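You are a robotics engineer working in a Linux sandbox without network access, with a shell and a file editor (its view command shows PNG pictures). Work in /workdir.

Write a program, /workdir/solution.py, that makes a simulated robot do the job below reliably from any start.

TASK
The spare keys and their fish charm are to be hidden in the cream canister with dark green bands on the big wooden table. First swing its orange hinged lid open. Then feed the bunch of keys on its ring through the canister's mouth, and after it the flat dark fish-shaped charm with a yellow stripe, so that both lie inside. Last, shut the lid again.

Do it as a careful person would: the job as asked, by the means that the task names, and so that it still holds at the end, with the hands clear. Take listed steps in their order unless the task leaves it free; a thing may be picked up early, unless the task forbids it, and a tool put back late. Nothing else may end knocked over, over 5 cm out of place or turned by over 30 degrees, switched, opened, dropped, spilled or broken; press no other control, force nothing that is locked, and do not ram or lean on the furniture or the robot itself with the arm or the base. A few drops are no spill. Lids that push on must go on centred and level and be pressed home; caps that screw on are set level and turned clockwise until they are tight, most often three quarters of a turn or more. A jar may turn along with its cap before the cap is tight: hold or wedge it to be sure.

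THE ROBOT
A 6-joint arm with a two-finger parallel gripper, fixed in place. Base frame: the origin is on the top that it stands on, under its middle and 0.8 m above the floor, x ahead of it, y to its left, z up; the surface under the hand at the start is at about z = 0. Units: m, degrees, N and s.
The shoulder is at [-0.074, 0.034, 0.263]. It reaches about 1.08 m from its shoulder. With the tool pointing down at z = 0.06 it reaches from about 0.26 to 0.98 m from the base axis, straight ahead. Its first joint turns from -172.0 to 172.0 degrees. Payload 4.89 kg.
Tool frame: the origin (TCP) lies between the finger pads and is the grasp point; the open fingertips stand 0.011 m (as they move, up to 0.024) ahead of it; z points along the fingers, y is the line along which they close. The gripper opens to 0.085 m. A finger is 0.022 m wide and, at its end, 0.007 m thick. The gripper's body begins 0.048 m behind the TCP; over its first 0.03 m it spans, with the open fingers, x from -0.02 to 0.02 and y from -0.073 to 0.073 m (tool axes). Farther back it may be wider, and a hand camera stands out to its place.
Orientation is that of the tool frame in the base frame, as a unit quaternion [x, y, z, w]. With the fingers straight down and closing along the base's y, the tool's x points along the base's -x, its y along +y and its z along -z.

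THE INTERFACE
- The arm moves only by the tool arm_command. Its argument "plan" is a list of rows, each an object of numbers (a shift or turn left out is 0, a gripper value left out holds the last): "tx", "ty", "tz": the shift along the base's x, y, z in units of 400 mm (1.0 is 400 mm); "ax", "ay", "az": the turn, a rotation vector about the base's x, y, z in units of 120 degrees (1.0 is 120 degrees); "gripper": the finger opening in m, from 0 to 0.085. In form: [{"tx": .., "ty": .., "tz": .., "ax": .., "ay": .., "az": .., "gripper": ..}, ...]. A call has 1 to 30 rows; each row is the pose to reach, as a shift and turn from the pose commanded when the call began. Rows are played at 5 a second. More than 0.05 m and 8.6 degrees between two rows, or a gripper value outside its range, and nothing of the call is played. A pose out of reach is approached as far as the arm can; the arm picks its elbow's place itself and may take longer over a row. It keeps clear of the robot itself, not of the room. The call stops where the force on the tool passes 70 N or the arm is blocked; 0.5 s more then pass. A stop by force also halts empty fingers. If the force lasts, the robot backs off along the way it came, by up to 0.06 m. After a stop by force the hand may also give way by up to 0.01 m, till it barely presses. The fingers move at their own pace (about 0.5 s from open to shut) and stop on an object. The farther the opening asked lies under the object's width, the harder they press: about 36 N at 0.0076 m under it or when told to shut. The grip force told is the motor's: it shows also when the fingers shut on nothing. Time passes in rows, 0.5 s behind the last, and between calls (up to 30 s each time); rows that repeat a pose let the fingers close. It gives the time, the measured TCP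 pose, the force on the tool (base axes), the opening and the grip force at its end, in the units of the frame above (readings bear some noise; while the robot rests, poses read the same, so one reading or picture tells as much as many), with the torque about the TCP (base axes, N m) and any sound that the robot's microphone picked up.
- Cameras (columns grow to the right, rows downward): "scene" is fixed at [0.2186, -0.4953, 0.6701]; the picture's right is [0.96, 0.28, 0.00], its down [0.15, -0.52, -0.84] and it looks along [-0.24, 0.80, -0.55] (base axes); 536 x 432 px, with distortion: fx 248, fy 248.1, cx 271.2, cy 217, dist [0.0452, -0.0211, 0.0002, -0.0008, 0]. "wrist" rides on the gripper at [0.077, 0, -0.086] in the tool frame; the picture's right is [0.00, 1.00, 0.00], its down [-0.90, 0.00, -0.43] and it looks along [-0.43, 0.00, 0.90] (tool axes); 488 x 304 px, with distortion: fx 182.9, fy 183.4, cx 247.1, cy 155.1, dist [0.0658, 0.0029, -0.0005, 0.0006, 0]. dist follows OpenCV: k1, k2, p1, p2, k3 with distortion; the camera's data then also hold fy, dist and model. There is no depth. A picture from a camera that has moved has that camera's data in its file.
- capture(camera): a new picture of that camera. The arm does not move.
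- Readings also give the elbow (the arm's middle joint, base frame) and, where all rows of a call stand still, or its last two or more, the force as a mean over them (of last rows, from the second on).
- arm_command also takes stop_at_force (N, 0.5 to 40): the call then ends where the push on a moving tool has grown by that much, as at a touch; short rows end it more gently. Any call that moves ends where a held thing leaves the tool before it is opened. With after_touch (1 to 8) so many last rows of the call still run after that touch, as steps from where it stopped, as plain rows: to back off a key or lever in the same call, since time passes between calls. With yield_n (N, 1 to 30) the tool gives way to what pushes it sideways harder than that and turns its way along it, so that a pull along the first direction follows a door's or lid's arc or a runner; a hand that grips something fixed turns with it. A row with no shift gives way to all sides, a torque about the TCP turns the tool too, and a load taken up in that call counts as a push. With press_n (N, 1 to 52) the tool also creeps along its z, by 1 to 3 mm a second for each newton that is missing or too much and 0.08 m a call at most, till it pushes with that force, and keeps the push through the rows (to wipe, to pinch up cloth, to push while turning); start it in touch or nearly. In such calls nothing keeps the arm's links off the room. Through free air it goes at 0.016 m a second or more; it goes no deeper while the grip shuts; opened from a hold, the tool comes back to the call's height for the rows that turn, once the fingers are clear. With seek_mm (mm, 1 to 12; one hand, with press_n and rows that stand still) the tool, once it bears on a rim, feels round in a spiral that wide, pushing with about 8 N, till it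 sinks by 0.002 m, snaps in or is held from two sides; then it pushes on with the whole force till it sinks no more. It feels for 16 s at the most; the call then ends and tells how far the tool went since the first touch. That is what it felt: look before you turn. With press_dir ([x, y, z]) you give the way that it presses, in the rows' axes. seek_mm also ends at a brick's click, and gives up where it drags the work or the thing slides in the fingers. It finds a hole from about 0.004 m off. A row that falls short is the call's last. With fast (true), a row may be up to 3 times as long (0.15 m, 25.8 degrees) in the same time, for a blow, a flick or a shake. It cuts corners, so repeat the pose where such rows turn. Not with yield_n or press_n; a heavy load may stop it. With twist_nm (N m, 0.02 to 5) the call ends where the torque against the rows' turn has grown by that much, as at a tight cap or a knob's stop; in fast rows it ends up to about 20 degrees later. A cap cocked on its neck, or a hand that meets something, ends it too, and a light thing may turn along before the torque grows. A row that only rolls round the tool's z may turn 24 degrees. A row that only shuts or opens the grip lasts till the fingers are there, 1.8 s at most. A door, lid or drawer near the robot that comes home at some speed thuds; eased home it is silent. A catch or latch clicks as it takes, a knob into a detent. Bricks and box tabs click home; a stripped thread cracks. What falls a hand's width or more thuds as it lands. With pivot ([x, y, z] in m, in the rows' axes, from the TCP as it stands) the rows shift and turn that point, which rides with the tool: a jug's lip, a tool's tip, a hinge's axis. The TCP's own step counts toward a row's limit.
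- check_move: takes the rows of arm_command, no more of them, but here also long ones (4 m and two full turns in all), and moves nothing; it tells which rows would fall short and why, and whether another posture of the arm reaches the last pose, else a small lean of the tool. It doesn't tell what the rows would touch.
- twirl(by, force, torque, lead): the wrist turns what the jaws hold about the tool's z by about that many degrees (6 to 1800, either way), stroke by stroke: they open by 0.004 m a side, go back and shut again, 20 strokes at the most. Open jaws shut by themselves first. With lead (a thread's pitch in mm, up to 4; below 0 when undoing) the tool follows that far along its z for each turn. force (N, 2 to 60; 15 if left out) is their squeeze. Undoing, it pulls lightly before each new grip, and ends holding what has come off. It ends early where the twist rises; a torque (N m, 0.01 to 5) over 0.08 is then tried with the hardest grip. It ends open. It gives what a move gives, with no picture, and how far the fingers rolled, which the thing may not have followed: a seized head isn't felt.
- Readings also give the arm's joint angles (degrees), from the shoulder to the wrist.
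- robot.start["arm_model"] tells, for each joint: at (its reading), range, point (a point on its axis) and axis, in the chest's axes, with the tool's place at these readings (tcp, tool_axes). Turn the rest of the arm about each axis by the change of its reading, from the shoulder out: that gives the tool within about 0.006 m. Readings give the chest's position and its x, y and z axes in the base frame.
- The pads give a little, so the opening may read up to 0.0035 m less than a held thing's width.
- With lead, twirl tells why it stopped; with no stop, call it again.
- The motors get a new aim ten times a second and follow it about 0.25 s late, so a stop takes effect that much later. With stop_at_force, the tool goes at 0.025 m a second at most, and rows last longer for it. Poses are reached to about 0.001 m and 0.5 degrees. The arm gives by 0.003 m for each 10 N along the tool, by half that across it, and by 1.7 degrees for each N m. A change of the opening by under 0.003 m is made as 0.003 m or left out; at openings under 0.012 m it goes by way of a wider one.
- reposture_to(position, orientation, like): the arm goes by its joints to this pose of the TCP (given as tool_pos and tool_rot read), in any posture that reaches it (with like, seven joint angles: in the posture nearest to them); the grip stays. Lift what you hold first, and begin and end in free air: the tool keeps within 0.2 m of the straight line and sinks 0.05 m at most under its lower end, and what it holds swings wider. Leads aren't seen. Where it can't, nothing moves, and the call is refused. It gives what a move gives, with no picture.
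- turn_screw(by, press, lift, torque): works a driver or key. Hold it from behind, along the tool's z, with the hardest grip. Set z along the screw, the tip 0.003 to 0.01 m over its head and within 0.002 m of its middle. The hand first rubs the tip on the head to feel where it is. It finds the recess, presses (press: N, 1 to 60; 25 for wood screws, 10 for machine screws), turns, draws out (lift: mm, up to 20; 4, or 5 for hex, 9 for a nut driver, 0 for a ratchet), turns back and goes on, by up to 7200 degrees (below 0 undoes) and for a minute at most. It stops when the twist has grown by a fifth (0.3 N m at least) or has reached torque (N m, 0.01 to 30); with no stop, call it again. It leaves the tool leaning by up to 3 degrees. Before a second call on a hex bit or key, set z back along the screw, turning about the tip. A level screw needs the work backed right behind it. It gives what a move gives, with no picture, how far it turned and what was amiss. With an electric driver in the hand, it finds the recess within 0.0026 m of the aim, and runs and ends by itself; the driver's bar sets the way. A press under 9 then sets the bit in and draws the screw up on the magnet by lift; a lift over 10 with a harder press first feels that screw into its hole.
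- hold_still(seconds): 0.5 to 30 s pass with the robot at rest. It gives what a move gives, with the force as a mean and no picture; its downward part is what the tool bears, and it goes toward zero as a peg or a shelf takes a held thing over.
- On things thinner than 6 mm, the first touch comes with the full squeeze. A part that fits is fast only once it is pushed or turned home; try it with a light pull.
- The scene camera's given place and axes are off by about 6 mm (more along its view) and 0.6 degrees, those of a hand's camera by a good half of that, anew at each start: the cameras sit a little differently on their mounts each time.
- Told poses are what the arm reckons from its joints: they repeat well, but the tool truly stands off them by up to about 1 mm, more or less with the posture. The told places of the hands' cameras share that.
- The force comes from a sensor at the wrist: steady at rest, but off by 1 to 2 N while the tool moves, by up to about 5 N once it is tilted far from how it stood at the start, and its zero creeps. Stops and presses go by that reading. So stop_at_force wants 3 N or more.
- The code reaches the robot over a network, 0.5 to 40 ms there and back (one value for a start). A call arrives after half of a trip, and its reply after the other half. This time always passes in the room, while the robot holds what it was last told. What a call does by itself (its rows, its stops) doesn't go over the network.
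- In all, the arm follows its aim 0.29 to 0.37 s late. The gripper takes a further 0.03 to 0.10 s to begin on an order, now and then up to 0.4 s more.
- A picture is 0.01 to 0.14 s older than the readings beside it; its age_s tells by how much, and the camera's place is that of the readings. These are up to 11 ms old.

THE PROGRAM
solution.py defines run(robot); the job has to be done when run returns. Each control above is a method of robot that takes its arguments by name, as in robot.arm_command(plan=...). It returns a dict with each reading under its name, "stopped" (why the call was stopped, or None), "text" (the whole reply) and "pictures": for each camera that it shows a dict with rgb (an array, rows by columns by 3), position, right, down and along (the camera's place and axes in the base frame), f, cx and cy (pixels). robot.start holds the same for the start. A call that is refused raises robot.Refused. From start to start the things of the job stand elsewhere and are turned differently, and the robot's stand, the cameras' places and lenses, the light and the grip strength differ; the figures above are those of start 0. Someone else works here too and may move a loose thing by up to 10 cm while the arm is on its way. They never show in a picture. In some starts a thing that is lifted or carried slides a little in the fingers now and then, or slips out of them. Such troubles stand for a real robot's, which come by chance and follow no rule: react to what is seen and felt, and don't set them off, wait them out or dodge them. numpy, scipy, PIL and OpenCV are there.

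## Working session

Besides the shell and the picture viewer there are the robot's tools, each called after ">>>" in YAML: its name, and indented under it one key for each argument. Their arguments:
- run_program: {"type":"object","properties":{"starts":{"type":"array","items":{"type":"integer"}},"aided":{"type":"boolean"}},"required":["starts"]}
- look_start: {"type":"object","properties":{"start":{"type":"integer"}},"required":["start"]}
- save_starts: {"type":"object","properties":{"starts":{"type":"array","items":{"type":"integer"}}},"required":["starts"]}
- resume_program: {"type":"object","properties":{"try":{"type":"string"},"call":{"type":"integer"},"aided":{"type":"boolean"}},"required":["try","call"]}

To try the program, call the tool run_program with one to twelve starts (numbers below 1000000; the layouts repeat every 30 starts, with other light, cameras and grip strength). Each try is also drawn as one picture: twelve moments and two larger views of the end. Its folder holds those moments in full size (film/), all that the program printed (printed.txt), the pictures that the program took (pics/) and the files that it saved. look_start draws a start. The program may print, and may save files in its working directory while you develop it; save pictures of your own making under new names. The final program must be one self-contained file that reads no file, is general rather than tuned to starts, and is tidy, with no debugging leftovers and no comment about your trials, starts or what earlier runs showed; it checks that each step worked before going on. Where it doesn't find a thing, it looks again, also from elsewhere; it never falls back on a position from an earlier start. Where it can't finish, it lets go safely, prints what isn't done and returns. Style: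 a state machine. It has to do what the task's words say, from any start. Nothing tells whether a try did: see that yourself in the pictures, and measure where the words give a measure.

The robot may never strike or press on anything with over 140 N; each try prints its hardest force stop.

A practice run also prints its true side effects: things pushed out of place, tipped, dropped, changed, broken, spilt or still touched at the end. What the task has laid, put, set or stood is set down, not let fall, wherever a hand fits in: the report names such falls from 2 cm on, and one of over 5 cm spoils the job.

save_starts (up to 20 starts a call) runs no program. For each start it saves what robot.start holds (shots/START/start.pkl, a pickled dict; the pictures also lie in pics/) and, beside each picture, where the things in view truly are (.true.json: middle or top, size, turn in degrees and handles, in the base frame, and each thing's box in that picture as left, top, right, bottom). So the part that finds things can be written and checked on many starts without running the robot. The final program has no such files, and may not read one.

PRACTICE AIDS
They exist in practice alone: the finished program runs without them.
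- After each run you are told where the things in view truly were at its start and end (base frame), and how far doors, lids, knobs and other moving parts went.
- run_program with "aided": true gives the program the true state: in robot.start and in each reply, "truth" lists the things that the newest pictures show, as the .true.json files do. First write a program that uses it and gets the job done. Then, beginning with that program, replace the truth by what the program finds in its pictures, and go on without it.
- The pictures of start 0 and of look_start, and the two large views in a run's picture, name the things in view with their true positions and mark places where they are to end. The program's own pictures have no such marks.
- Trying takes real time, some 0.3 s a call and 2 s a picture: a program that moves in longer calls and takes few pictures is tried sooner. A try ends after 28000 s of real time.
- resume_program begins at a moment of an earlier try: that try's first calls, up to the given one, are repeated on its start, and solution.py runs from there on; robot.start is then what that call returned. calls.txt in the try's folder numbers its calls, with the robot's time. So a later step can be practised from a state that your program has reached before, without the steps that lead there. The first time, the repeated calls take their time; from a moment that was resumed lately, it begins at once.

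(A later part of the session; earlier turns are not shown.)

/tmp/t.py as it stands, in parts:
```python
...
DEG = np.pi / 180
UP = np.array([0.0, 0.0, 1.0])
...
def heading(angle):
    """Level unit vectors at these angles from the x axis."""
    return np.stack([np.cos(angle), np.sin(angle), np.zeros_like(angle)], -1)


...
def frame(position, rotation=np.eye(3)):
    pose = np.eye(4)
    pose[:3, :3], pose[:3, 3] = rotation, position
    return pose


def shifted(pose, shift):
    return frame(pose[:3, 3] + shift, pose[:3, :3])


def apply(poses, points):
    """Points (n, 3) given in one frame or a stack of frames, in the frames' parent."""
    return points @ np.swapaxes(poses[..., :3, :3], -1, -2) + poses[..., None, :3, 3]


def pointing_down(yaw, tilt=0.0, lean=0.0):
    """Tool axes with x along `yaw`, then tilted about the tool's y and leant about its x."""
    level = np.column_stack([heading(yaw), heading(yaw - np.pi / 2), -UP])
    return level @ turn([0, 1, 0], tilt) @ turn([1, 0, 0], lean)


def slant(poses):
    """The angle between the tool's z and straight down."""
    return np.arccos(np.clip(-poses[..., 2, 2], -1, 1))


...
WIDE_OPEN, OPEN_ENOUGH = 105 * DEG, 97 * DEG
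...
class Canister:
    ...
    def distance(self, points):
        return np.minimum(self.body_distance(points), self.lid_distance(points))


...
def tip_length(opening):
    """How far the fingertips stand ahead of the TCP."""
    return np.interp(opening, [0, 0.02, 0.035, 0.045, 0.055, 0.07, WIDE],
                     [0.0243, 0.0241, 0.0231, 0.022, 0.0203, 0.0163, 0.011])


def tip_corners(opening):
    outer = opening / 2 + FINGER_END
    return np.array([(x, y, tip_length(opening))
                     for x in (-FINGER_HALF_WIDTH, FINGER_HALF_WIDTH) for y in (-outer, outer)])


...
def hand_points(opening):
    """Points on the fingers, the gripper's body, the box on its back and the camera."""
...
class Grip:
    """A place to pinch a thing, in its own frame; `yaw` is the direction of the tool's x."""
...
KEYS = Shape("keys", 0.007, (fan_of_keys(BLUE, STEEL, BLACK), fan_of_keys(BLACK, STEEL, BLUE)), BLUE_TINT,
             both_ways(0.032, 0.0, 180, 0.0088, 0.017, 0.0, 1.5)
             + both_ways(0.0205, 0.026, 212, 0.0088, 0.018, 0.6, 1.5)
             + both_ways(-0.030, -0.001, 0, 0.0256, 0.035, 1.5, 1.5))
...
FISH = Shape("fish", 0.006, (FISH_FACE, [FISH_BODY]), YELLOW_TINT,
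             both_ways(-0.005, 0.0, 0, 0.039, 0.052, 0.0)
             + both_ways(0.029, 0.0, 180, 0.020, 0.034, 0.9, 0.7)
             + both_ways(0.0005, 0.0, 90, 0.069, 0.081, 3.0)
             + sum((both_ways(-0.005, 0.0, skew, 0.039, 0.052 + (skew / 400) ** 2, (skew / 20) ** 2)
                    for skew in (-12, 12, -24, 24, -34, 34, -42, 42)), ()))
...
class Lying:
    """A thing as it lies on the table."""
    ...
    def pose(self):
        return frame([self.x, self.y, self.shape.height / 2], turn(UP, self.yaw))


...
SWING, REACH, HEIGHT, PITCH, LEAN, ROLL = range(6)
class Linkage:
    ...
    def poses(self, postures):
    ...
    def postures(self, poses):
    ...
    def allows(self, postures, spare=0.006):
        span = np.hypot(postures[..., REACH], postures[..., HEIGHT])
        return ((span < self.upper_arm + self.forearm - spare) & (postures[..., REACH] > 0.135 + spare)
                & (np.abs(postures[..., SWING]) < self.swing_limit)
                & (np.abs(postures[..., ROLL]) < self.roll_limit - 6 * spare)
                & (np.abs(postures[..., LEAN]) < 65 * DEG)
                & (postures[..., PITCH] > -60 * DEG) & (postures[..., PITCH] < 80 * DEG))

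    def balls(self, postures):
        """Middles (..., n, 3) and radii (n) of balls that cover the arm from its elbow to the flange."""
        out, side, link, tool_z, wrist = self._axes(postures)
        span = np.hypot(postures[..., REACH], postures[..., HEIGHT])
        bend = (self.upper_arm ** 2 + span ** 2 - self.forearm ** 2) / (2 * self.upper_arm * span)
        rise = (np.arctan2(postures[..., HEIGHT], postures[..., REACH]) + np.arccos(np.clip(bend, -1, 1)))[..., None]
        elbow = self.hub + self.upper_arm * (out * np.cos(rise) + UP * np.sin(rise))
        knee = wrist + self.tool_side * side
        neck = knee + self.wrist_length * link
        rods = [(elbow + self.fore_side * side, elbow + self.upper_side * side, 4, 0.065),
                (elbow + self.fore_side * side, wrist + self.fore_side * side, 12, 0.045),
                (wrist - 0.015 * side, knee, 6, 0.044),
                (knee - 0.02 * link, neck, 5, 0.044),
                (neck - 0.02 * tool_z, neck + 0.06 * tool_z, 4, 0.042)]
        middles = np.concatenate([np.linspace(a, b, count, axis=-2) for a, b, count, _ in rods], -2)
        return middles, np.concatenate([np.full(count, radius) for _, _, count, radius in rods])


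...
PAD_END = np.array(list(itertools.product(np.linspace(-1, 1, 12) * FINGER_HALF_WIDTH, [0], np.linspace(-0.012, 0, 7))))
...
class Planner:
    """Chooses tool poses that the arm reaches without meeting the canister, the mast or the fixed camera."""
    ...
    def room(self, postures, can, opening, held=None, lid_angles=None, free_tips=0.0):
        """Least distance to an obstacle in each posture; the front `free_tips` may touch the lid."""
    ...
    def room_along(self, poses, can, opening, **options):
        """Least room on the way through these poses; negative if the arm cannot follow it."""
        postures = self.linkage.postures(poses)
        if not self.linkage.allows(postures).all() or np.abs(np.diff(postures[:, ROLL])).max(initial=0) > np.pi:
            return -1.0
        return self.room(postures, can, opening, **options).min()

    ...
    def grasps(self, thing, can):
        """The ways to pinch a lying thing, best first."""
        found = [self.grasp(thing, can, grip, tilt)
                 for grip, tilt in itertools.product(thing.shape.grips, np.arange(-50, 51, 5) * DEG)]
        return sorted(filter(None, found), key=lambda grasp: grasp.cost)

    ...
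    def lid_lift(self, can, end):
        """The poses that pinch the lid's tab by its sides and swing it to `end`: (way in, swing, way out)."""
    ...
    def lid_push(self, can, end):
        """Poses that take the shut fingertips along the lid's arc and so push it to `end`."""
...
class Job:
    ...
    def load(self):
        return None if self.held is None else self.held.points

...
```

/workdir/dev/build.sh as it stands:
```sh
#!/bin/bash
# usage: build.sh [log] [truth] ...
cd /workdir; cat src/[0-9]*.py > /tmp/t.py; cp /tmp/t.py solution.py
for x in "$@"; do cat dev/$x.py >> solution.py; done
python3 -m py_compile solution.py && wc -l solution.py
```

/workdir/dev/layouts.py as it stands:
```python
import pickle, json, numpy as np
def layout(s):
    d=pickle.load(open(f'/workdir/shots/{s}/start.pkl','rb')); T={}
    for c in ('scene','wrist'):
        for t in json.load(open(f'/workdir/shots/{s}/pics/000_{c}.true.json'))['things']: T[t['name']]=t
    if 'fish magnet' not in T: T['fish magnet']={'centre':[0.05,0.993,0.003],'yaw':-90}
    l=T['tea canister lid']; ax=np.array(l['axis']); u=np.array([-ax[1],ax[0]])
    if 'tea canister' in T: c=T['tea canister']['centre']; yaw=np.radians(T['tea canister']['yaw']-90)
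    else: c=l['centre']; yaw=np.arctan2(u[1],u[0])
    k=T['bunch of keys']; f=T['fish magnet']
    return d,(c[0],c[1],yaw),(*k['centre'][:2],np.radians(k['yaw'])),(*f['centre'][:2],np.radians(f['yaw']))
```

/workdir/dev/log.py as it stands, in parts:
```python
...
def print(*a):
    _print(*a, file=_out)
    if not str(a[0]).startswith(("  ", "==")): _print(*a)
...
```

>>> run_program:
  starts: [15,24,27]
  aided: true

```text
start 15: the program ran to its end; ended at 238 s after 117 calls; force stops 0; side effects: none; picture: runs/020_start15/film.png
truly, at the start (base frame, m): tea canister lid middle [0.108, 0.686, 0.134], turned to -0.0 degrees (shut 0.0, open 110.0); bunch of keys middle [0.03, 0.402, 0.003], turned -7.0 degrees; tea canister middle [0.107, 0.686, 0.065], turned 111.0 degrees; fish magnet middle [0.05, 0.843, 0.003], turned -90.0 degrees; pomegranate middle [-0.269, 0.331, 0.034], turned 126.0 degrees; walnut middle [-0.195, 0.501, 0.015], turned 103.0 degrees; pomegranate middle [-0.179, 0.33, 0.034], turned -21.0 degrees; walnut middle [-0.195, 0.544, 0.016], turned 80.0 degrees; brass pestle middle [-0.33, 0.665, 0.075], turned -90.0 degrees; walnut middle [-0.15, 0.5, 0.016], turned -97.0 degrees; walnut middle [-0.15, 0.543, 0.016], turned -147.0 degrees; brass mortar middle [-0.39, 0.56, 0.031], turned -90.0 degrees; pomegranate middle [-0.267, 0.243, 0.034], turned 47.0 degrees; walnut cracker lever middle [-0.648, 0.42, 0.213], turned to 98.0 degrees (shut 0.0, open 100.0); pomegranate middle [-0.179, 0.243, 0.035], turned 50.0 degrees
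truly, at the end (base frame, m): tea canister lid middle [0.093, 0.741, 0.134], turned to -0.0 degrees (shut 0.0, open 110.0); tea canister middle [0.092, 0.741, 0.065], turned 112.0 degrees; cork middle [-0.03, 0.48, 0.015], turned -90.0 degrees; walnut middle [-0.15, 0.543, 0.016], turned -147.0 degrees; walnut middle [-0.15, 0.5, 0.016], turned -97.0 degrees; walnut middle [-0.195, 0.544, 0.016], turned 80.0 degrees; steel catch bowl middle [-0.21, 0.87, 0.023], turned -166.0 degrees; walnut middle [-0.195, 0.501, 0.015], turned 103.0 degrees; ripe tomato middle [-0.15, 1.003, 0.023], turned -106.0 degrees; brass pestle middle [-0.33, 0.665, 0.075], turned -90.0 degrees; ripe tomato middle [-0.218, 1.003, 0.024], turned -131.0 degrees
truly, parts that move: tea canister lid turns from 0 (shut) to 110 (open) degrees: -0 at the start, -0 to 105.8 on the way, -0 at the end; walnut cracker lever turns from 0 (shut) to 100 (open) degrees: 98 at the start, 98 to 98 on the way, 98 at the end
MOVED call 15 t 38 lift_lid tea canister [0.107, 0.686] 111.0 -> [0.092, 0.741] 111.0 tool [0.2  0.72 0.18] [0.18 0.71 0.15]
LIFT_LID: the fingers missed the tab
LIFT_LID: a finger met the lid

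start 24: the program ran to its end; ended at 240 s after 116 calls; force stops 0; side effects: none; picture: runs/020_start24/film.png
truly, at the start (base frame, m): tea canister lid middle [-0.013, 0.773, 0.134], turned to -0.0 degrees (shut 0.0, open 110.0); bunch of keys middle [0.104, 0.493, 0.003], turned -46.0 degrees; tea canister middle [-0.013, 0.774, 0.065], turned -5.0 degrees; fish magnet middle [0.05, 0.893, 0.003], turned -90.0 degrees; pomegranate middle [-0.179, 0.38, 0.034], turned -21.0 degrees; pomegranate middle [-0.269, 0.381, 0.034], turned 126.0 degrees
truly, at the end (base frame, m): tea canister lid middle [0.039, 0.758, 0.134], turned to -0.0 degrees (shut 0.0, open 110.0); shelled walnut middle [-0.17, 0.766, 0.006], turned -90.0 degrees; shelled walnut middle [-0.17, 0.73, 0.006], turned -90.0 degrees; shelled walnut middle [-0.206, 0.766, 0.006], turned -90.0 degrees; shelled walnut middle [-0.206, 0.73, 0.006], turned -90.0 degrees; steel catch bowl middle [-0.21, 0.92, 0.023], turned -166.0 degrees; walnut middle [-0.15, 0.593, 0.016], turned -147.0 degrees; shelled walnut middle [-0.242, 0.766, 0.006], turned -90.0 degrees; shelled walnut middle [-0.242, 0.73, 0.006], turned -90.0 degrees; walnut middle [-0.195, 0.594, 0.016], turned 80.0 degrees; ripe tomato middle [-0.218, 1.053, 0.024], turned -131.0 degrees; brass pestle middle [-0.33, 0.715, 0.075], turned -90.0 degrees
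truly, parts that move: tea canister lid turns from 0 (shut) to 110 (open) degrees: -0 at the start, -0 to 106 on the way, -0 at the end
MOVED call 31 t 77 lift_lid tea canister [-0.013, 0.774] -5.0 -> [0.038, 0.758] -4.0 tool [-0.03  0.66  0.17] [-0.02  0.7   0.14]
LIFT_LID: the fingers missed the tab
MOVED call 63 t 137 pick bunch of keys [0.104, 0.493] -44.0 -> [0.101, 0.49] -40.0 tool [0.13 0.47 0.03] [0.13 0.47 0.08]
PICK: the keys slipped out of the fingers

start 27: the program ran to its end; ended at 502 s after 210 calls; force stops 0; side effects: none; picture: runs/020_start27/film.png
truly, at the start (base frame, m): tea canister lid middle [0.113, 0.873, 0.134], turned to -0.0 degrees (shut 0.0, open 110.0); bunch of keys middle [0.052, 0.734, 0.003], turned 117.0 degrees; tea canister middle [0.114, 0.873, 0.065], turned -116.0 degrees
truly, at the end (base frame, m): tea canister lid middle [0.132, 0.908, 0.134], turned to -0.0 degrees (shut 0.0, open 110.0); tea canister middle [0.133, 0.907, 0.065], turned -118.0 degrees; cork middle [-0.03, 0.63, 0.015], turned -90.0 degrees; walnut middle [-0.15, 0.693, 0.016], turned -147.0 degrees
truly, parts that move: tea canister lid turns from 0 (shut) to 110 (open) degrees: -0 at the start, -0 to 106.7 on the way, -0 at the end
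PICK: there is no room to take the fish
PICK: the arm fell short of its aim
PICK: the arm fell short of its aim
PICK: the arm fell short of its aim
PICK: the arm fell short of its aim
PICK: the arm fell short of its aim
PICK: the arm fell short of its aim
PICK: the arm fell short of its aim
PICK: the arm fell short of its aim
PICK: the arm fell short of its aim
MOVED call 170 t 410 pick tea canister [0.116, 0.889] -116.0 -> [0.129, 0.912] -115.0 tool [0.05 1.   0.02] [0.05 1.   0.02]
PICK: the arm fell short of its aim
MOVED call 174 t 424 pick tea canister [0.129, 0.912] -115.0 -> [0.133, 0.908] -117.0 tool [0.07 0.96 0.17] [0.08 0.95 0.12]
MOVED call 183 t 441 pick fish magnet [0.05, 0.993] -90.0 -> [0.046, 0.99] -104.0 tool [0.05 1.   0.03] [0.05 1.   0.03]
FEED: the canister is not where it was
```

```bash
cd /workdir && grep -n "grasp\|SHORT\|MOVED" runs/020_start27/log.txt | cut -c1-470 | sed -n '2,7p;20,30p'; sed -n '/== pick fish/,$p' runs/020_start27/log.txt | sed -n 14,40p | cut -c1-150
```

```text
104:      grasp -0.005 0.0 -42 tilt -35 cost 9.99
107:   SHORT t: 134.1 tool_pos: [0.0479, 0.9977, 0.0344] tool_rot: [-0.379, 0.875, 0.121, 0.274] contact_force: [-0.9, -0.4, 0.7] torque: [-0.02, -0.04, -0.07] opening: 0.0633 gripper_force: 0.1 joint angles: [88.2, 87.2, 0.0, 17.3, 132.1, 112.1, 35.9] elbow: [0.0659, 0.4239, 0.284] joints allow a turn about the tool's z of: [140.0, -210.0]  [88.2, 87.2, 0.0, 17.3, 132.1, 112.1, 35.9]
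109:   SHORT t: 138.6 tool_pos: [0.0496, 1.0012, 0.0336] tool_rot: [-0.376, 0.874, 0.128, 0.281] contact_force: [-0.7, -0.5, 0.6] torque: [-0.01, -0.04, -0.05] opening: 0.0633 gripper_force: 0.0 joint angles: [88.2, 88.3, 0.0, 15.9, 133.0, 112.4, 35.8] elbow: [0.0661, 0.4249, 0.2761] joints allow a turn about the tool's z of: [140.0, -210.0] [88.2, 88.3, 0.0, 15.9, 133.0, 112.4, 35.8]
112:   SHORT t: 140.8 tool_pos: [0.0481, 0.9961, 0.0635] tool_rot: [-0.38, 0.875, 0.118, 0.276] contact_force: [-0.7, -0.4, 0.5] torque: [-0.01, -0.05, -0.06] opening: 0.0633 gripper_force: 0.0 joint angles: [88.3, 83.8, 0.0, 20.0, 131.3, 112.3, 35.8] elbow: [0.0661, 0.423, 0.309] joints allow a turn about the tool's z of: [140.0, -210.0] th [88.3, 83.8, 0.0, 20.0, 131.3, 112.3, 35.8]
128:      grasp -0.005 0.0 138 tilt 35 cost 9.73
131:   SHORT t: 164.2 tool_pos: [0.0476, 0.9948, 0.0353] tool_rot: [0.87, 0.387, 0.278, -0.124] contact_force: [-0.4, -0.1, 1.0] torque: [-0.07, 0.01, -0.05] opening: 0.0633 gripper_force: 0.0 joint angles: [88.2, 85.4, 0.0, 21.4, 135.2, 112.1, -145.3] elbow: [0.0658, 0.424, 0.297] joints allow a turn about the tool's z of: [320.0, -30.0] th [88.2, 85.4, 0.0, 21.4, 135.2, 112.1, -145.3]
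207:   SHORT t: 262.3 tool_pos: [0.0472, 0.9965, 0.0654] tool_rot: [-0.381, 0.875, 0.118, 0.275] contact_force: [-0.5, -0.2, 0.3] torque: [-0.03, -0.02, -0.04] opening: 0.0633 gripper_force: 0.1 joint angles: [88.3, 83.7, 0.0, 19.9, 131.1, 112.3, 35.8] elbow: [0.066, 0.422, 0.3099] joints allow a turn about the tool's z of: [140.0, -210.0] t [88.3, 83.7, 0.0, 19.9, 131.1, 112.3, 35.8]
223:      grasp -0.005 0.0 138 tilt 35 cost 9.73
227:   SHORT t: 289.9 tool_pos: [0.0463, 0.9972, 0.0284] tool_rot: [0.871, 0.385, 0.276, -0.127] contact_force: [-1.0, -0.4, 0.8] torque: [-0.05, -0.04, -0.05] opening: 0.0633 gripper_force: 0.0 joint angles: [88.2, 86.9, 0.0, 19.2, 134.8, 111.7, -145.1] elbow: [0.066, 0.4239, 0.2861] joints allow a turn about the tool's z of: [320.0, -30.0] [88.2, 86.9, 0.0, 19.2, 134.8, 111.7, -145.1]
230:   SHORT t: 292.1 tool_pos: [0.0466, 0.9937, 0.0653] tool_rot: [0.873, 0.387, 0.272, -0.119] contact_force: [-0.6, -0.5, -0.1] torque: [0.04, -0.06, -0.02] opening: 0.0633 gripper_force: 0.0 joint angles: [88.2, 82.3, 0.0, 22.7, 132.8, 111.7, -145.1] elbow: [0.0661, 0.4211, 0.3199] joints allow a turn about the tool's z of: [320.0, -30.0 [88.2, 82.3, 0.0, 22.7, 132.8, 111.7, -145.1]
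246:      grasp -0.005 0.0 -42 tilt -35 cost 9.99
250:   SHORT t: 319.7 tool_pos: [0.0487, 1.0001, 0.0298] tool_rot: [-0.381, 0.873, 0.124, 0.279] contact_force: [-0.6, -0.3, 0.7] torque: [-0.04, -0.01, -0.04] opening: 0.0633 gripper_force: 0.0 joint angles: [88.2, 88.5, 0.0, 15.8, 132.7, 112.2, 35.3] elbow: [0.0661, 0.4251, 0.2751] joints allow a turn about the tool's z of: [140.0, -210.0] [88.2, 88.5, 0.0, 15.8, 132.7, 112.2, 35.3]
253:   SHORT t: 321.9 tool_pos: [0.0485, 0.9967, 0.0684] tool_rot: [-0.383, 0.874, 0.118, 0.276] contact_force: [-0.7, -0.2, 0.7] torque: [-0.04, -0.02, -0.05] opening: 0.0633 gripper_force: 0.0 joint angles: [88.2, 83.4, 0.0, 20.2, 131.2, 112.2, 35.3] elbow: [0.0659, 0.422, 0.312] joints allow a turn about the tool's z of: [140.0, -210.0] t [88.2, 83.4, 0.0, 20.2, 131.2, 112.2, 35.3]
269:      grasp -0.005 0.0 138 tilt 35 cost 9.73
273:   SHORT t: 349.2 tool_pos: [0.0458, 0.9964, 0.0264] tool_rot: [0.871, 0.385, 0.277, -0.129] contact_force: [-0.6, -0.3, 0.9] torque: [-0.06, 0.0, -0.04] opening: 0.0633 gripper_force: 0.2 joint angles: [88.2, 86.7, 0.0, 20.1, 135.6, 111.6, -145.0] elbow: [0.066, 0.424, 0.2877] joints allow a turn about the tool's z of: [320.0, -30.0] th [88.2, 86.7, 0.0, 20.1, 135.6, 111.6, -145.0]
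276:   SHORT t: 351.4 tool_pos: [0.0464, 0.994, 0.0678] tool_rot: [0.872, 0.387, 0.273, -0.124] contact_force: [-1.0, -0.2, 0.5] torque: [-0.04, -0.07, -0.07] opening: 0.0633 gripper_force: 0.1 joint angles: [88.2, 81.9, 0.0, 23.5, 133.5, 111.6, -145.0] elbow: [0.0659, 0.421, 0.323] joints allow a turn about the tool's z of: [320.0, -30.0] t [88.2, 81.9, 0.0, 23.5, 133.5, 111.6, -145.0]
292:      grasp -0.005 0.0 -42 tilt -35 cost 9.99
    15 t38.1 rows 10 {'stop_at_force': 4.0} p [0.0549 0.9011 0.1509] err [ 0.  -0.4 -0.2] F [-0.1, 0.4, -0.1] op 0.0399  
    16 t39.6 rows 2  p [0.0548 0.9012 0.1509] err [-0.1 -0.3 -0.2] F [-0.3, 0.5, 0.0] op 0.0201  
    17 t44.3 rows 20  p [0.1245 0.8682 0.2449] err [0.2 0.2 0.4] F [2.3, 2.4, 0.5] op 0.0201  
    18 t45.6 rows 2  p [0.1245 0.8682 0.2448] err [0.2 0.2 0.3] F [2.6, 2.0, 0.3] op 0.0399  
    19 t46.9 rows 3  p [0.1597 0.8511 0.2678] err [ 0.2 -0.   0.5] F [2.5, 2.0, 0.1] op 0.0399  
== push_lid_open fish can 0.1138 0.8730 yaw 154.2 lid 60.0 cpu 6.7
    20 t51.0 rows 15  p [0.1185 0.8533 0.3075] err [-0.1  0.1  0.2] F [2.0, 1.9, -0.1] op 0.0  
    21 t54.7 rows 15  p [0.0986 0.8639 0.2978] err [-0.1  0.   0.2] F [0.6, 0.6, 0.2] op 0.0  
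    22 t58.4 rows 15  p [0.0893 0.8817 0.2494] err [ 0.2  0.1 -0.2] F [-0.1, 0.3, 0.4] op 0.0  
   pic 23 eye [0.0035 0.9122 0.3223] keys [0.052, 0.734, 0.003] 117.0/0 gnet [0.05, 0.993, 0.003] -90.0/0 ster [0.116, 0.872, 0.065] -116.0/0  lid [0.
      follow_canister 0.1147 0.8717 yaw 154.0 lid 59.7
    24 t61.4 rows 11 {'stop_at_force': 4.0} p [0.0895 0.8819 0.1999] err [0.4 0.3 0.3] F [-0.4, 0.3, 0.5] op 0.0  
   pic 25 eye [0.0037 0.9122 0.2725] keys [0.052, 0.734, 0.003] 117.0/0 gnet [0.05, 0.993, 0.003] -90.0/0 ster [0.116, 0.872, 0.065] -116.0/0  lid [0.
      follow_canister 0.1155 0.8714 yaw 154.2 lid 60.0
    26 t65.2 rows 15 {'stop_at_force': 6.0} p [0.1233 0.8656 0.2345] err [ 0.   0.6 -0.3] F [-0.6, 0.0, -0.3] op 0.0  
    27 t68.7 rows 14 {'stop_at_force': 6.0} p [0.1695 0.8426 0.2419] err [ 0.2 -0.2 -0.6] F [-0.9, 0.2, 0.4] op 0.0  
    28 t69.8 rows 2  p [0.1424 0.8556 0.2513] err [-0.1 -0.  -0.6] F [-0.4, -0.4, 0.2] op 0.0  
== check_canister fish can 0.1138 0.8730 yaw 154.2 lid 105.0 cpu 7.3
    29 t73.0 rows 12  p [0.1308 0.8095 0.2749] err [-0.1  0.2 -0.4] F [-0.6, 0.7, 0.0] op 0.0  
   pic 30 eye [0.1123 0.8731 0.3698] keys [0.052, 0.734, 0.003] 117.0/0 gnet [0.05, 0.993, 0.003] -90.0/0 ster [0.116, 0.872, 0.065] -116.0/0  lid [0.
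      survey_canister 0.1149 0.8723 yaw 154.0 lid 103.2
== pick keys can 0.1149 0.8723 yaw 154.0 lid 103.2 cpu 8.0
    31 t77.9 rows 16  p [0.0704 0.796  0.2162] err [ 0.  -0.1  0. ] F [0.1, 0.2, -0.3] op 0.0  
    32 t81.8 rows 16  p [0.0243 0.7816 0.1207] err [ 0.2  0.1 -0.7] F [0.1, -0.4, 0.1] op 0.0  
   pic 33 eye [0.05   0.7346 0.2231] keys [0.052, 0.734, 0.003] 117.0/0 ster [0.116, 0.872, 0.065] -116.0/0  lid [0.178, 0.842, 0.183] 104.5/None
      follow_canister None
      mark_shift [ 0.1  2.5 -0. ]
```

View /workdir/runs/020_start27/film.png

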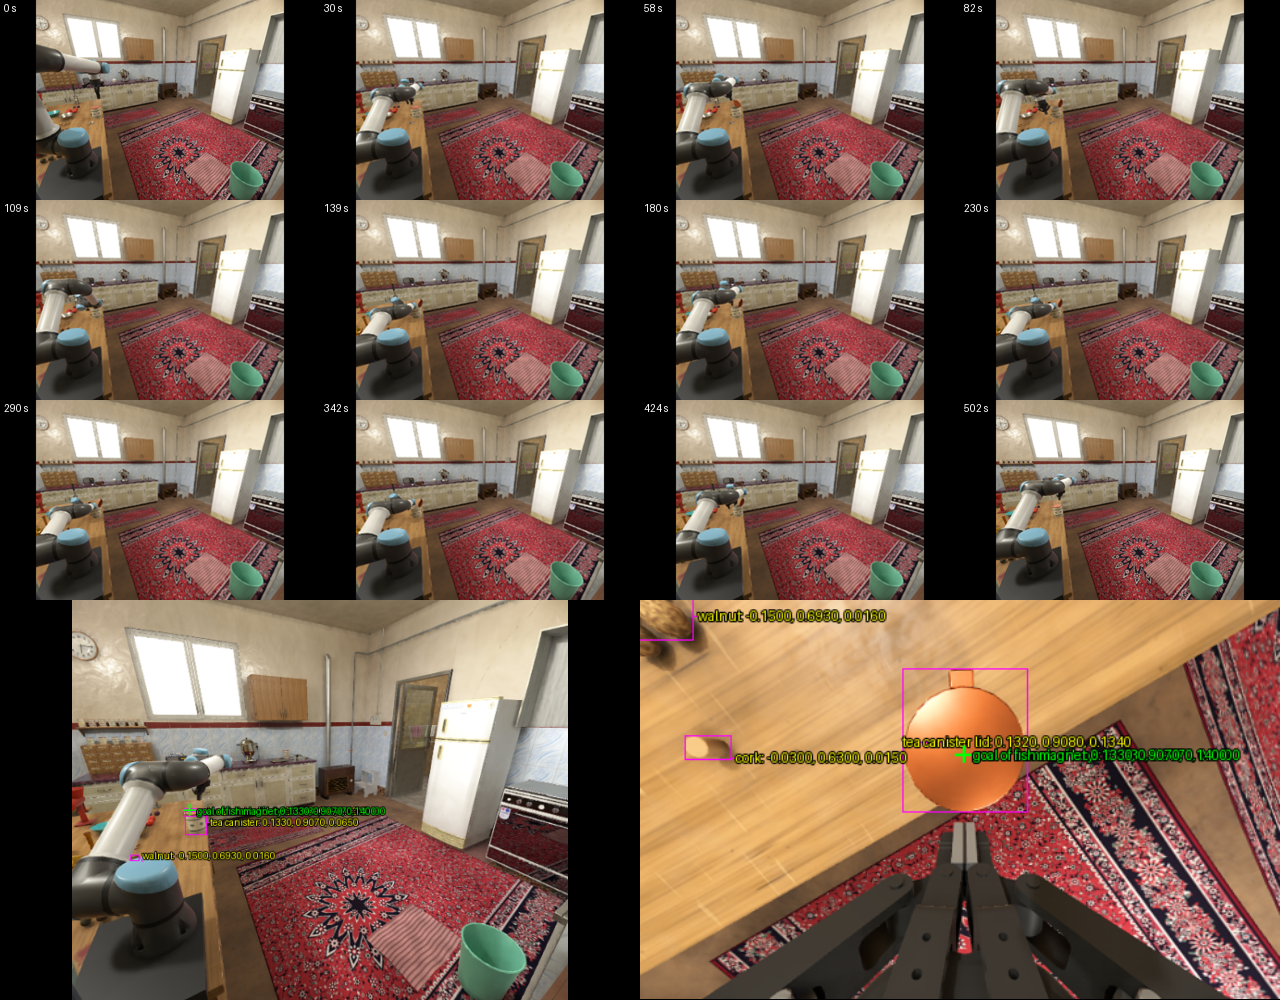

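```bash
cd /workdir && sed -n 100,113p runs/020_start27/log.txt | grep -v SHORT | cut -c1-170; sed -n '128,135p' runs/020_start27/log.txt | grep -v SHORT | cut -c1-170;  sed -n '/^ *16[6-9] t/,/^ *175 t/p' runs/020_start27/log.txt | grep -v SHORT | cut -c1-170 | head -20; cat > /tmp/a.py <<'E'
import sys,time; sys.path[:0]=['/workdir/dev','/tmp']
from t import *
from layouts import layout
np.set_printoptions(precision=3,suppress=True,linewidth=200)
d,c,k,f=layout(27); P=Planner(d); can=Canister(0.116,0.872,154*DEG,104.5*DEG)
L=P.linkage; print(L.upper_arm,L.forearm,L.upper_side,L.fore_side,L.tool_side,L.wrist_length,L.tool_length)
for p,q in(([0.0479, 0.9977, 0.0344],[-0.379, 0.875, 0.121, 0.274]),([0.0458, 0.9964, 0.0264],[0.871, 0.385, 0.277, -0.129])):
    T=frame(p,Rotation.from_quat(q).as_matrix()); po=L.postures(T); m,r=L.balls(po)
    print(po, 'span',np.hypot(po[1],po[2])); print((can.distance(m)-r)[10:]); print(m[[15,16,21,22,26,27,30]])
    h=apply(T,hand_points(0.063)); print(can.distance(h).min())
E
python3 /tmp/a.py
```

```text
   pic 58 eye [-0.0324  0.911   0.1023] keys [0.12, 0.877, 0.007] 62.0/0 gnet [0.05, 0.993, 0.003] -90.0/0 ster [0.116, 0.872, 0.065] -116.0/0  lid [0.178, 0.842, 0.183] 
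      follow_canister None
      mark_shift [ 0.2  1.2 -0. ]
      find fish 0.0516 0.9955 yaw 269.0 face 0
      grasp -0.005 0.0 -42 tilt -35 cost 9.99
    59 t132.0 rows 1  p [0.048  0.9964 0.0559] err [-0.3 -0.4 -0.3] F [-0.7, 0.0, 1.1] op 0.0633  
    60 t134.1 rows 7 {'stop_at_force': 4.0} p [0.0479 0.9977 0.0344] err [-0.4  0.9  4.2] F [-0.9, -0.4, 0.7] op 0.0633  
    61 t138.6 rows 19 {'stop_at_force': 4.0} p [0.0496 1.0012 0.0336] err [ 1.3  4.4 17.4] F [-0.7, -0.5, 0.6] op 0.0633  
    62 t139.5 rows 1  p [0.0491 1.0008 0.0338] err [-0.5 -0.4 -1.8] F [-0.7, -0.3, 0.8] op 0.0633  
    63 t140.8 rows 3  p [0.0481 0.9961 0.0635] err [ -1.5  -5.1 -22.1] F [-0.7, -0.4, 0.5] op 0.0633  
PICK: the arm fell short of its aim
      grasp -0.005 0.0 138 tilt 35 cost 9.73
    71 t162.1 rows 1  p [0.0471 0.993  0.0567] err [ 0.3 -0.8  0.5] F [-1.0, -0.2, 1.3] op 0.0633  
    72 t164.2 rows 7 {'stop_at_force': 4.0} p [0.0476 0.9948 0.0353] err [0.8 1.  5.1] F [-0.4, -0.1, 1.0] op 0.0633  
    73 t168.9 rows 20 {'stop_at_force': 4.0} p [0.046  0.9977 0.0313] err [-0.8  3.9 15.1] F [-0.6, -0.1, 1.0] op 0.0633  
    74 t169.8 rows 1  p [0.0458 0.9973 0.0316] err [-0.2 -0.4 -1.7] F [-0.4, -0.1, 1.2] op 0.0633  
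    75 t171.1 rows 3  p [0.0458 0.992  0.0638] err [ -0.2  -5.7 -19.5] F [-0.9, -0.6, 0.8] op 0.0633  
   167 t403.0 rows 1  p [0.047  0.9936 0.0561] err [ 0.2 -0.2 -0.1] F [-1.0, -0.7, 1.2] op 0.0633  
   168 t405.1 rows 7 {'stop_at_force': 4.0} p [0.0469 0.9937 0.0306] err [ 0.1 -0.1  0.4] F [-1.1, 0.0, 0.9] op 0.0633  
   169 t408.6 rows 14 {'stop_at_force': 4.0} p [0.0461 0.9955 0.0241] err [-0.7  1.7  7.9] F [-0.9, -0.1, 1.3] op 0.0633  
   170 t410.3 rows 1  p [0.0462 0.995  0.022 ] err [ 0.1 -0.5 -4.1] F [-1.6, -1.5, 5.3] op 0.0636  
MOVED call 170 t 410 pick tea canister [0.116, 0.889] -116.0 -> [0.129, 0.912] -115.0 tool [0.05 1.   0.02] [0.05 1.   0.02]
   171 t411.6 rows 3  p [0.0468 0.994  0.0679] err [ 0.6 -1.  -4.1] F [-1.1, 0.2, 0.2] op 0.0636  
PICK: the arm fell short of its aim
== pick fish can 0.1161 0.8733 yaw 154.0 lid 103.2 cpu 31.6
   172 t416.4 rows 17  p [0.0598 0.9816 0.1675] err [-0.3 -0.3 -0. ] F [-0.6, 0.5, 0.5] op 0.0636  
   173 t420.5 rows 17  p [0.0714 0.9616 0.1681] err [-0.  -0.   0.3] F [-0.4, 0.9, 0.4] op 0.0636  
   174 t424.4 rows 16  p [0.0767 0.9459 0.1214] err [-0.4  0.1  0.5] F [-0.2, 1.5, 1.1] op 0.0636  
MOVED call 174 t 424 pick tea canister [0.129, 0.912] -115.0 -> [0.133, 0.908] -117.0 tool [0.07 0.96 0.17] [0.08 0.95 0.12]
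   pic 175 eye [0.0487 0.9927 0.2239] keys [0.131, 0.904, 0.007] 64.0/0 gnet [0.05, 0.993, 0.003] -90.0/0 ster [0.133, 0.908, 0.065] -117.0/0  lid [0.196, 0.875, 0.183] 1
      follow_canister None
      mark_shift [ 0.3  0.  -0. ]
      find fish 0.0495 0.9925 yaw 270.0 face 0
   176 t428.4 rows 14  p [0.0623 0.9779 0.1674] err [ 0.1 -0.4  0.7] F [-0.9, -0.1, 0.2] op 0.0636  
   177 t431.7 rows 13  p [0.046  0.9936 0.0754] err [-0.2 -0.2  0.5] F [-0.7, -0.2, 1.0] op 0.0636  
   pic 178 eye [-0.0313  0.9103  0.1022] keys [0.131, 0.904, 0.007] 63.0/0 gnet [0.05, 0.993, 0.003] -90.0/0 ster [0.133, 0.907, 0.065] -118.0/0  lid [0.196, 0.875, 0.183
      follow_canister None
0.42504120494755365 0.39209639093418575 0.13798665 0.007009740000000001 0.13399812 0.09996712398605215 0.24207075
[ 1.54   0.804 -0.076  0.484 -0.384  0.626] span 0.8073888166220289
[0.144 0.112 0.082 0.056 0.038 0.018 0.01  0.021 0.032 0.049 0.071 0.095 0.099 0.094 0.094 0.1   0.11  0.128 0.106 0.087 0.069]
[[ 0.078  0.804  0.186]
 [ 0.1    0.803  0.186]
 [-0.049  0.808  0.186]
 [-0.049  0.79   0.177]
 [-0.046  0.896  0.233]
 [-0.054  0.888  0.249]
 [-0.023  0.921  0.184]]
0.013136722872776563
[ 1.54   0.799 -0.088  0.505 -0.379 -2.532] span 0.8039646684613756
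[0.145 0.114 0.084 0.058 0.038 0.01  0.008 0.014 0.027 0.046 0.068 0.093 0.098 0.091 0.09  0.095 0.103 0.121 0.1   0.081 0.065]
[[ 0.077  0.799  0.175]
 [ 0.099  0.798  0.175]
 [-0.05   0.803  0.175]
 [-0.05   0.785  0.165]
 [-0.047  0.89   0.223]
 [-0.055  0.882  0.24 ]
 [-0.024  0.917  0.174]]
0.01272492570018928
```

```bash
cd /workdir && python3 - <<'E'
s=open('/workdir/src/20_kin.py').read()
s=s.replace("4, 0.065),","4, 0.07),").replace("12, 0.045),","12, 0.064),").replace("6, 0.044),","6, 0.056),").replace("5, 0.044),","5, 0.054),").replace("4, 0.042)]","4, 0.046)]")
open('/workdir/src/20_kin.py','w').write(s)
E
dev/build.sh; cat > /tmp/a.py <<'E'
import sys,time; sys.path[:0]=['/workdir/dev','/tmp']
from t import *
from layouts import layout
def best(P,th,can):
    g=P.grasps(th,can)
    return '%5.1f (%2.0f,%4.0f,t%3.0f)'%(g[0].cost,g[0].grip.x*1000,g[0].grip.yaw/DEG,g[0].tilt/DEG) if g else '      none          '
for s in range(30):
    d,c,k,f=layout(s); P=Planner(d); o=Canister(*c,WIDE_OPEN); sh=Canister(*c)
    K,F=Lying(KEYS,*k),Lying(FISH,*f); ok=''
    for name,fn in(('lift',lambda:P.lid_lift(sh,60*DEG)),('push',lambda:P.lid_push(Canister(*c,60*DEG),WIDE_OPEN)),('shut',lambda:P.lid_push(o,6*DEG))):
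        try: fn()
        except Setback: ok+=' NO '+name
    print('%2d'%s,'keys',best(P,K,o),'| fish r %.2f d %.2f open'%(np.hypot(*f[:2]),np.hypot(f[0]-c[0],f[1]-c[1])),best(P,F,o),'shut',best(P,F,sh),ok)
E
python3 /tmp/a.py
```

```text
1494 solution.py
 0 keys   0.7 (32, 180,t-10) | fish r 0.89 d 0.26 open   0.2 (-5,   0,t  5) shut   0.2 (-5,   0,t  5) 
 1 keys   0.0 (32, 180,t 10) | fish r 0.89 d 0.19 open   0.2 (-5,   0,t  5) shut   0.2 (-5,   0,t  5) 
 2 keys   1.0 (20, 212,t -5) | fish r 0.94 d 0.14 open   8.8 ( 0,  90,t 40) shut   0.7 (-5, 192,t  0) 
 3 keys  -0.0 (32, 180,t 10) | fish r 0.94 d 0.13 open   6.2 ( 0, 270,t 25) shut   0.7 (-5, 192,t  0) 
 4 keys   0.0 (32, 180,t 10) | fish r 0.89 d 0.14 open  10.4 (-5, -34,t-50) shut   0.5 (-5, -12,t  0) 
 5 keys   0.0 (32, 180,t 10) | fish r 0.94 d 0.21 open       none           shut   0.5 (-5,   0,t-15) 
 6 keys   0.0 (32, 180,t 10) | fish r 0.85 d 0.20 open   0.2 (-5,   0,t  5) shut   0.2 (-5,   0,t  5) 
 7 keys   0.7 (20, 212,t 10) | fish r 0.89 d 0.35 open   0.2 (-5,   0,t  0) shut   0.2 (-5,   0,t  0) 
 8 keys   0.1 (32, 180,t 10) | fish r 0.99 d 0.24 open   1.4 (-5,  12,t-20) shut   0.5 (-5,   0,t-15) 
 9 keys  -0.0 (32, 180,t 10) | fish r 0.79 d 0.19 open   0.2 (-5,   0,t  5) shut   0.2 (-5,   0,t  5) 
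10 keys   0.1 (32, 180,t 10) | fish r 0.79 d 0.10 open   2.5 (29, 360,t-30) shut   2.2 (29, 180,t 30) 
11 keys   0.7 (20, 212,t 10) | fish r 0.85 d 0.21 open   0.2 (-5,   0,t  5) shut   0.2 (-5,   0,t  5) 
12 keys   1.5 (32, 180,t-20) | fish r 0.85 d 0.19 open   0.2 (-5,   0,t 10) shut   0.2 (-5,   0,t  5) 
13 keys   0.7 (20, 212,t 10) | fish r 0.79 d 0.18 open   0.1 (-5,   0,t  5) shut   0.1 (-5,   0,t  5) 
14 keys   0.0 (32, 180,t 10) | fish r 0.94 d 0.26 open   0.2 (-5,   0,t  0) shut   0.2 (-5,   0,t  0) 
15 keys   0.0 (32, 180,t 10) | fish r 0.84 d 0.17 open   0.1 (-5,   0,t  5) shut   0.1 (-5,   0,t  5) 
16 keys  -0.1 (32, 180,t 10) | fish r 0.99 d 0.13 open  11.9 (-5, -42,t-50) shut       none           
17 keys   0.0 (32, 180,t 10) | fish r 0.89 d 0.18 open   3.7 ( 0, 270,t 15) shut   0.4 (-5,   0,t  0) 
18 keys   0.0 (32, 180,t 10) | fish r 0.94 d 0.16 open   1.3 (-5, 192,t  5) shut   0.5 (-5, -12,t  0) 
19 keys  -0.0 (32, 180,t 10) | fish r 0.89 d 0.27 open   0.2 (-5,   0,t  5) shut   0.2 (-5,   0,t  5) 
20 keys   1.3 (20, 212,t-10) | fish r 0.84 d 0.21 open   0.2 (-5,   0,t 10) shut   0.2 (-5,   0,t  5) 
21 keys   0.1 (32, 180,t 10) | fish r 0.84 d 0.15 open   1.4 (-5,  12,t 10) shut   0.5 (-5,   0,t 10) 
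22 keys   0.7 (20, 212,t 10) | fish r 0.89 d 0.20 open   0.2 (-5,   0,t  5) shut   0.2 (-5,   0,t  5) 
23 keys   0.0 (32, 180,t 10) | fish r 0.79 d 0.19 open   0.2 (-5,   0,t  5) shut   0.2 (-5,   0,t  5) 
24 keys   0.0 (32, 180,t 10) | fish r 0.89 d 0.13 open   3.8 ( 0,  90,t-20) shut   0.7 (-5, 192,t  0) 
25 keys  -0.0 (32, 180,t 10) | fish r 0.89 d 0.24 open   0.1 (-5,   0,t  5) shut   0.1 (-5,   0,t  5) 
26 keys   0.1 (32, 180,t 10) | fish r 0.84 d 0.14 open   0.6 (-5, 192,t -5) shut   0.6 (-5, 192,t -5) 
27 keys   0.5 (32, 180,t -5) | fish r 0.99 d 0.14 open       none           shut       none           
28 keys  -0.0 (32, 180,t 10) | fish r 0.79 d 0.11 open   2.4 (-5, -12,t 30) shut   0.9 (-5, 192,t-15) 
29 keys  -0.1 (32, 180,t 10) | fish r 0.84 d 0.32 open   0.1 (-5,   0,t  5) shut   0.1 (-5,   0,t  5) 
```

```bash
cd /workdir && cat > /tmp/a.py <<'E'
import sys,time; sys.path[:0]=['/workdir/dev','/tmp']
from t import *
from layouts import layout
np.set_printoptions(precision=3,suppress=True,linewidth=200)
for s in (16,27):
    d,c,k,f=layout(s); P=Planner(d); F=Lying(FISH,*f); print('layout',s,np.round(c,3),np.round(f,3),'hub',P.linkage.hub)
    for ang in (0,105):
        can=Canister(*c,ang*DEG); res=[]
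        for gx,w,op,skews in((-0.005,0.039,0.056,range(-48,49,6)),(0.029,0.02,0.036,range(-42,43,6)),(0.018,0.02,0.036,range(-30,31,6)),(-0.02,0.034,0.05,range(-30,31,6))):
            for skew,flip,tilt in itertools.product(skews,(0,180),range(-60,61,3)):
                g=Grip(gx,0,(skew+flip)*DEG,w,op,0)
                axes=pointing_down(F.yaw+g.yaw,tilt*DEG); pad=(PAD_END+[0,0,tip_length(w)])@axes.T; b=pad[:,2].min()
                tcp=apply(F.pose,np.array([[gx,0,0]]))[0]-pad[pad[:,2]<b+0.005].mean(0); pose=frame([tcp[0],tcp[1],-b],axes)
                r=P.room_along(np.array([pose,shifted(pose,0.04*UP)]),can,op)
                if r>-0.5: res.append((round(r*1000,1),gx,skew+flip,tilt))
        print(' lid',ang,'grasps',sorted(res)[::-1][:5])
        # fingertip places round the fish
        for way in range(0,360,45):
            dvec=heading(way*DEG); o=apply(F.pose,FISH.outline); back=((o-F.pose[:3,3])@dvec).min()-0.016
            spot=F.pose[:3,3]*[1,1,0]+back*dvec; out=[]
            grid=np.array(list(itertools.product(range(0,46,5),range(-50,51,10),range(-180,180,20))))*DEG
            po=np.zeros((len(grid),6)); po[:,SWING]=np.arctan2(spot[1],spot[0]); po[:,PITCH:]=grid
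            T=P.linkage.poses(po); tips=tip_corners(0)@np.swapaxes(T[:,:3,:3],1,2)
            T[:,:3,3]=spot-tips.mean(1); T[:,2,3]=0.001-tips[...,2].min(1)
            rooms=[]
            for L in (0,0.04,0.08):
                U=T.copy(); U[:,:3,3]+=L*dvec; po=P.linkage.postures(U); ok=P.linkage.allows(po); r=np.full(len(U),-1.0)
                if ok.any(): r[ok]=P.room(po[ok],can,0.0)
                rooms.append(r)
            r=np.min(rooms,0); i=r.argmax(); sl=slant(T)/DEG; j=np.where(sl<40,r,-1).argmax()
            if r[i]>0: print('   push',way,'room %.0f'%(1000*r[i]),(grid[i]/DEG).round(),'| slant<40: %.0f'%(1000*r[j]),(grid[j]/DEG).round())
E
python3 /tmp/a.py
```

```text
layout 16 [ 0.117  0.879 -0.471] [ 0.05   0.993 -1.571] hub [ 0.06  -0.     0.263]
 lid 0 grasps [(np.float64(9.3), -0.005, 132, 57), (np.float64(9.3), -0.005, -48, -57), (np.float64(7.8), -0.005, 138, 60), (np.float64(7.8), -0.005, 138, 57), (np.float64(7.8), -0.005, 138, 54)]
   push 180 room 0 [ 40. -30. 140.] | slant<40: -1 [ 35. -20. -40.]
 lid 105 grasps [(np.float64(10.4), -0.005, 132, 57), (np.float64(10.4), -0.005, -48, -57), (np.float64(7.8), -0.005, 138, 60), (np.float64(7.8), -0.005, 138, 57), (np.float64(7.8), -0.005, -42, -57)]
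   push 180 room 1 [ 40. -30. 140.] | slant<40: -10 [ 25. -20.   0.]
layout 27 [ 0.114  0.873 -3.595] [ 0.05   0.993 -1.571] hub [0.06  0.    0.263]
 lid 0 grasps [(np.float64(9.6), -0.005, 138, 60), (np.float64(9.6), -0.005, -42, -60), (np.float64(7.1), -0.005, -12, -21), (np.float64(6.0), -0.005, 138, 57), (np.float64(6.0), -0.005, -42, -57)]
   push 45 room 2 [ 25. -10.  80.] | slant<40: 2 [ 25. -10.  80.]
 lid 105 grasps [(np.float64(9.6), -0.005, 138, 60), (np.float64(9.6), -0.005, -42, -60), (np.float64(6.7), -0.005, 138, 57), (np.float64(6.7), -0.005, -42, -57), (np.float64(5.9), -0.02, 150, 60)]
```

```bash
cd /workdir && cat > /tmp/a.py <<'E'
import sys,time; sys.path[:0]=['/workdir/dev','/tmp']
from t import *
from layouts import layout
np.set_printoptions(precision=3,suppress=True,linewidth=200)
for s in (16,27):
    d,c,k,f=layout(s); P=Planner(d); F=Lying(FISH,*f); print('layout',s)
    for ang in (0,105):
        can=Canister(*c,ang*DEG)
        for skew in range(0,-80,-8):
            res=[]; gx=-0.005; w=0.045; op=0.062
            for flip,tilt in itertools.product((0,180),range(-69,70,3)):
                axes=pointing_down(F.yaw+(skew+flip)*DEG,tilt*DEG); pad=(PAD_END+[0,0,tip_length(w)])@axes.T; b=pad[:,2].min()
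                tcp=apply(F.pose,np.array([[gx,0,0]]))[0]-pad[pad[:,2]<b+0.005].mean(0); pose=frame([tcp[0],tcp[1],-b],axes)
                r=P.room_along(np.array([pose,shifted(pose,0.04*UP)]),can,op)
                h=hand_points(op); low=apply(pose,h[h[:,2]<-0.06])[:,2].min(); po=P.linkage.postures(pose)
                if r>-0.5 and low>0.008: res.append((round(float(r)*1000,1),skew+flip,tilt,round(float(low)*1000),'span %.3f'%np.hypot(po[1],po[2])))
            if res and max(res)[0]>0: print('  lid',ang,sorted(res)[::-1][:2])
E
python3 /tmp/a.py; grep "grasp\|SHORT" runs/018_start16/log.txt | cut -c1-200; sed -n '/== pick fish/,/== feed/p' runs/018_start16/log.txt | cut -c1-140; python3 -c "
import pickle;d=pickle.load(open('/workdir/shots/27/start.pkl','rb'));print(d['arm_model']['range'])"
```

```text
layout 16
  lid 0 [(5.2, -8, -21, 63, 'span 0.809'), (0.1, -8, -24, 56, 'span 0.799')]
  lid 0 [(0.2, 148, 27, 71, 'span 0.807'), (0.2, -32, -27, 50, 'span 0.807')]
  lid 0 [(5.6, 140, 60, 12, 'span 0.797'), (5.6, 140, 57, 18, 'span 0.794')]
  lid 0 [(8.9, 132, 57, 18, 'span 0.810'), (4.8, 132, 54, 24, 'span 0.807')]
  lid 105 [(5.6, 140, 60, 12, 'span 0.797'), (5.6, 140, 57, 18, 'span 0.794')]
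  lid 105 [(9.9, 132, 57, 18, 'span 0.810'), (6.3, 132, 54, 24, 'span 0.807')]
layout 27
  lid 0 [(1.9, -8, -24, 56, 'span 0.799'), (0.2, -8, -21, 63, 'span 0.809')]
  lid 0 [(0.9, -16, -24, 56, 'span 0.802'), (-0.9, -16, -27, 50, 'span 0.794')]
  lid 0 [(0.8, 156, 24, 73, 'span 0.807'), (0.8, -24, -24, 56, 'span 0.807')]
  lid 0 [(1.1, 148, 27, 71, 'span 0.806'), (1.1, -32, -27, 50, 'span 0.806')]
  lid 0 [(7.2, 140, 60, 12, 'span 0.796'), (3.1, 140, 57, 18, 'span 0.793')]
  lid 0 [(2.4, 132, 57, 18, 'span 0.810'), (-1.8, 132, 54, 24, 'span 0.807')]
  lid 105 [(7.2, 140, 60, 12, 'span 0.796'), (7.2, 140, 57, 18, 'span 0.793')]
  lid 105 [(3.4, 132, 57, 18, 'span 0.810'), (-0.3, 132, 54, 24, 'span 0.807')]
== pick fish can 0.1190 0.8810 yaw -31.0 lid 106.4 cpu 5.0
    43 t97.2 rows 15  p [0.0899 0.8452 0.1839] err [-0.1  0.2  0. ] F [-0.5, 0.5, -0.1] op 0.0167  
   pic 44 eye [0.0514 0.7444 0.2234] keys [0.116, 0.885, 0.007] 27.0/0 gnet [0.05, 0.993, 0.003] -90.0/0 ster [0.119, 0.881, 0.065] 59.0/0  
    45 t100.7 rows 12  p [0.0345 0.9833 0.2899] err [-0.3 -0.2  0.2] F [-0.8, -0.1, 0.5] op 0.0627  
    46 t103.5 rows 11  p [0.043  0.9902 0.0731] err [-0.3 -0.3  0.1] F [-1.3, 0.1, 0.3] op 0.0627  
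   pic 47 eye [-0.0352  0.9058  0.0689] keys [0.116, 0.885, 0.007] 27.0/0 gnet [0.05, 0.993, 0.003] -90.0/0 ster [0.119, 0.881, 0.065] 59.0/
    48 t104.4 rows 1  p [0.043  0.9909 0.0551] err [-0.3  0.4  0. ] F [-1.1, 0.8, 1.0] op 0.0627  
    49 t106.5 rows 7 {'stop_at_force': 4.0} p [0.0431 0.9904 0.0291] err [-0.2 -0.1  0. ] F [-1.1, 0.6, 1.4] op 0.0627  
    50 t109.6 rows 14 {'stop_at_force': 4.0} p [0.0428 0.9905 0.0202] err [-0.5 -0.   5.1] F [-0.7, 0.4, 2.1] op 0.0631 stopped in row 13: t
    51 t110.5 rows 1  p [0.0438 0.9906 0.0234] err [ 0.5  0.1 -0.3] F [-1.2, 0.7, 0.5] op 0.0627  
    52 t112.6 rows 2  p [0.0432 0.9913 0.0262] err [-0.1  0.8  2.5] F [-0.9, -0.2, 5.1] op 0.0429  
    53 t114.5 rows 6  p [0.0432 0.9913 0.0761] err [ 0.   0.  -0.1] F [-0.9, 1.1, 0.2] op 0.0429  
== feed fish can 0.1190 0.8810 yaw -31.0 lid 106.4 cpu 6.5
[[-170.0, 170.0], [-95.0, 112.0], [0.0, 0.0], [2.0, 164.0], [-66.0, 273.0], [-170.0, 170.0], [-175.0, 175.0]]
```

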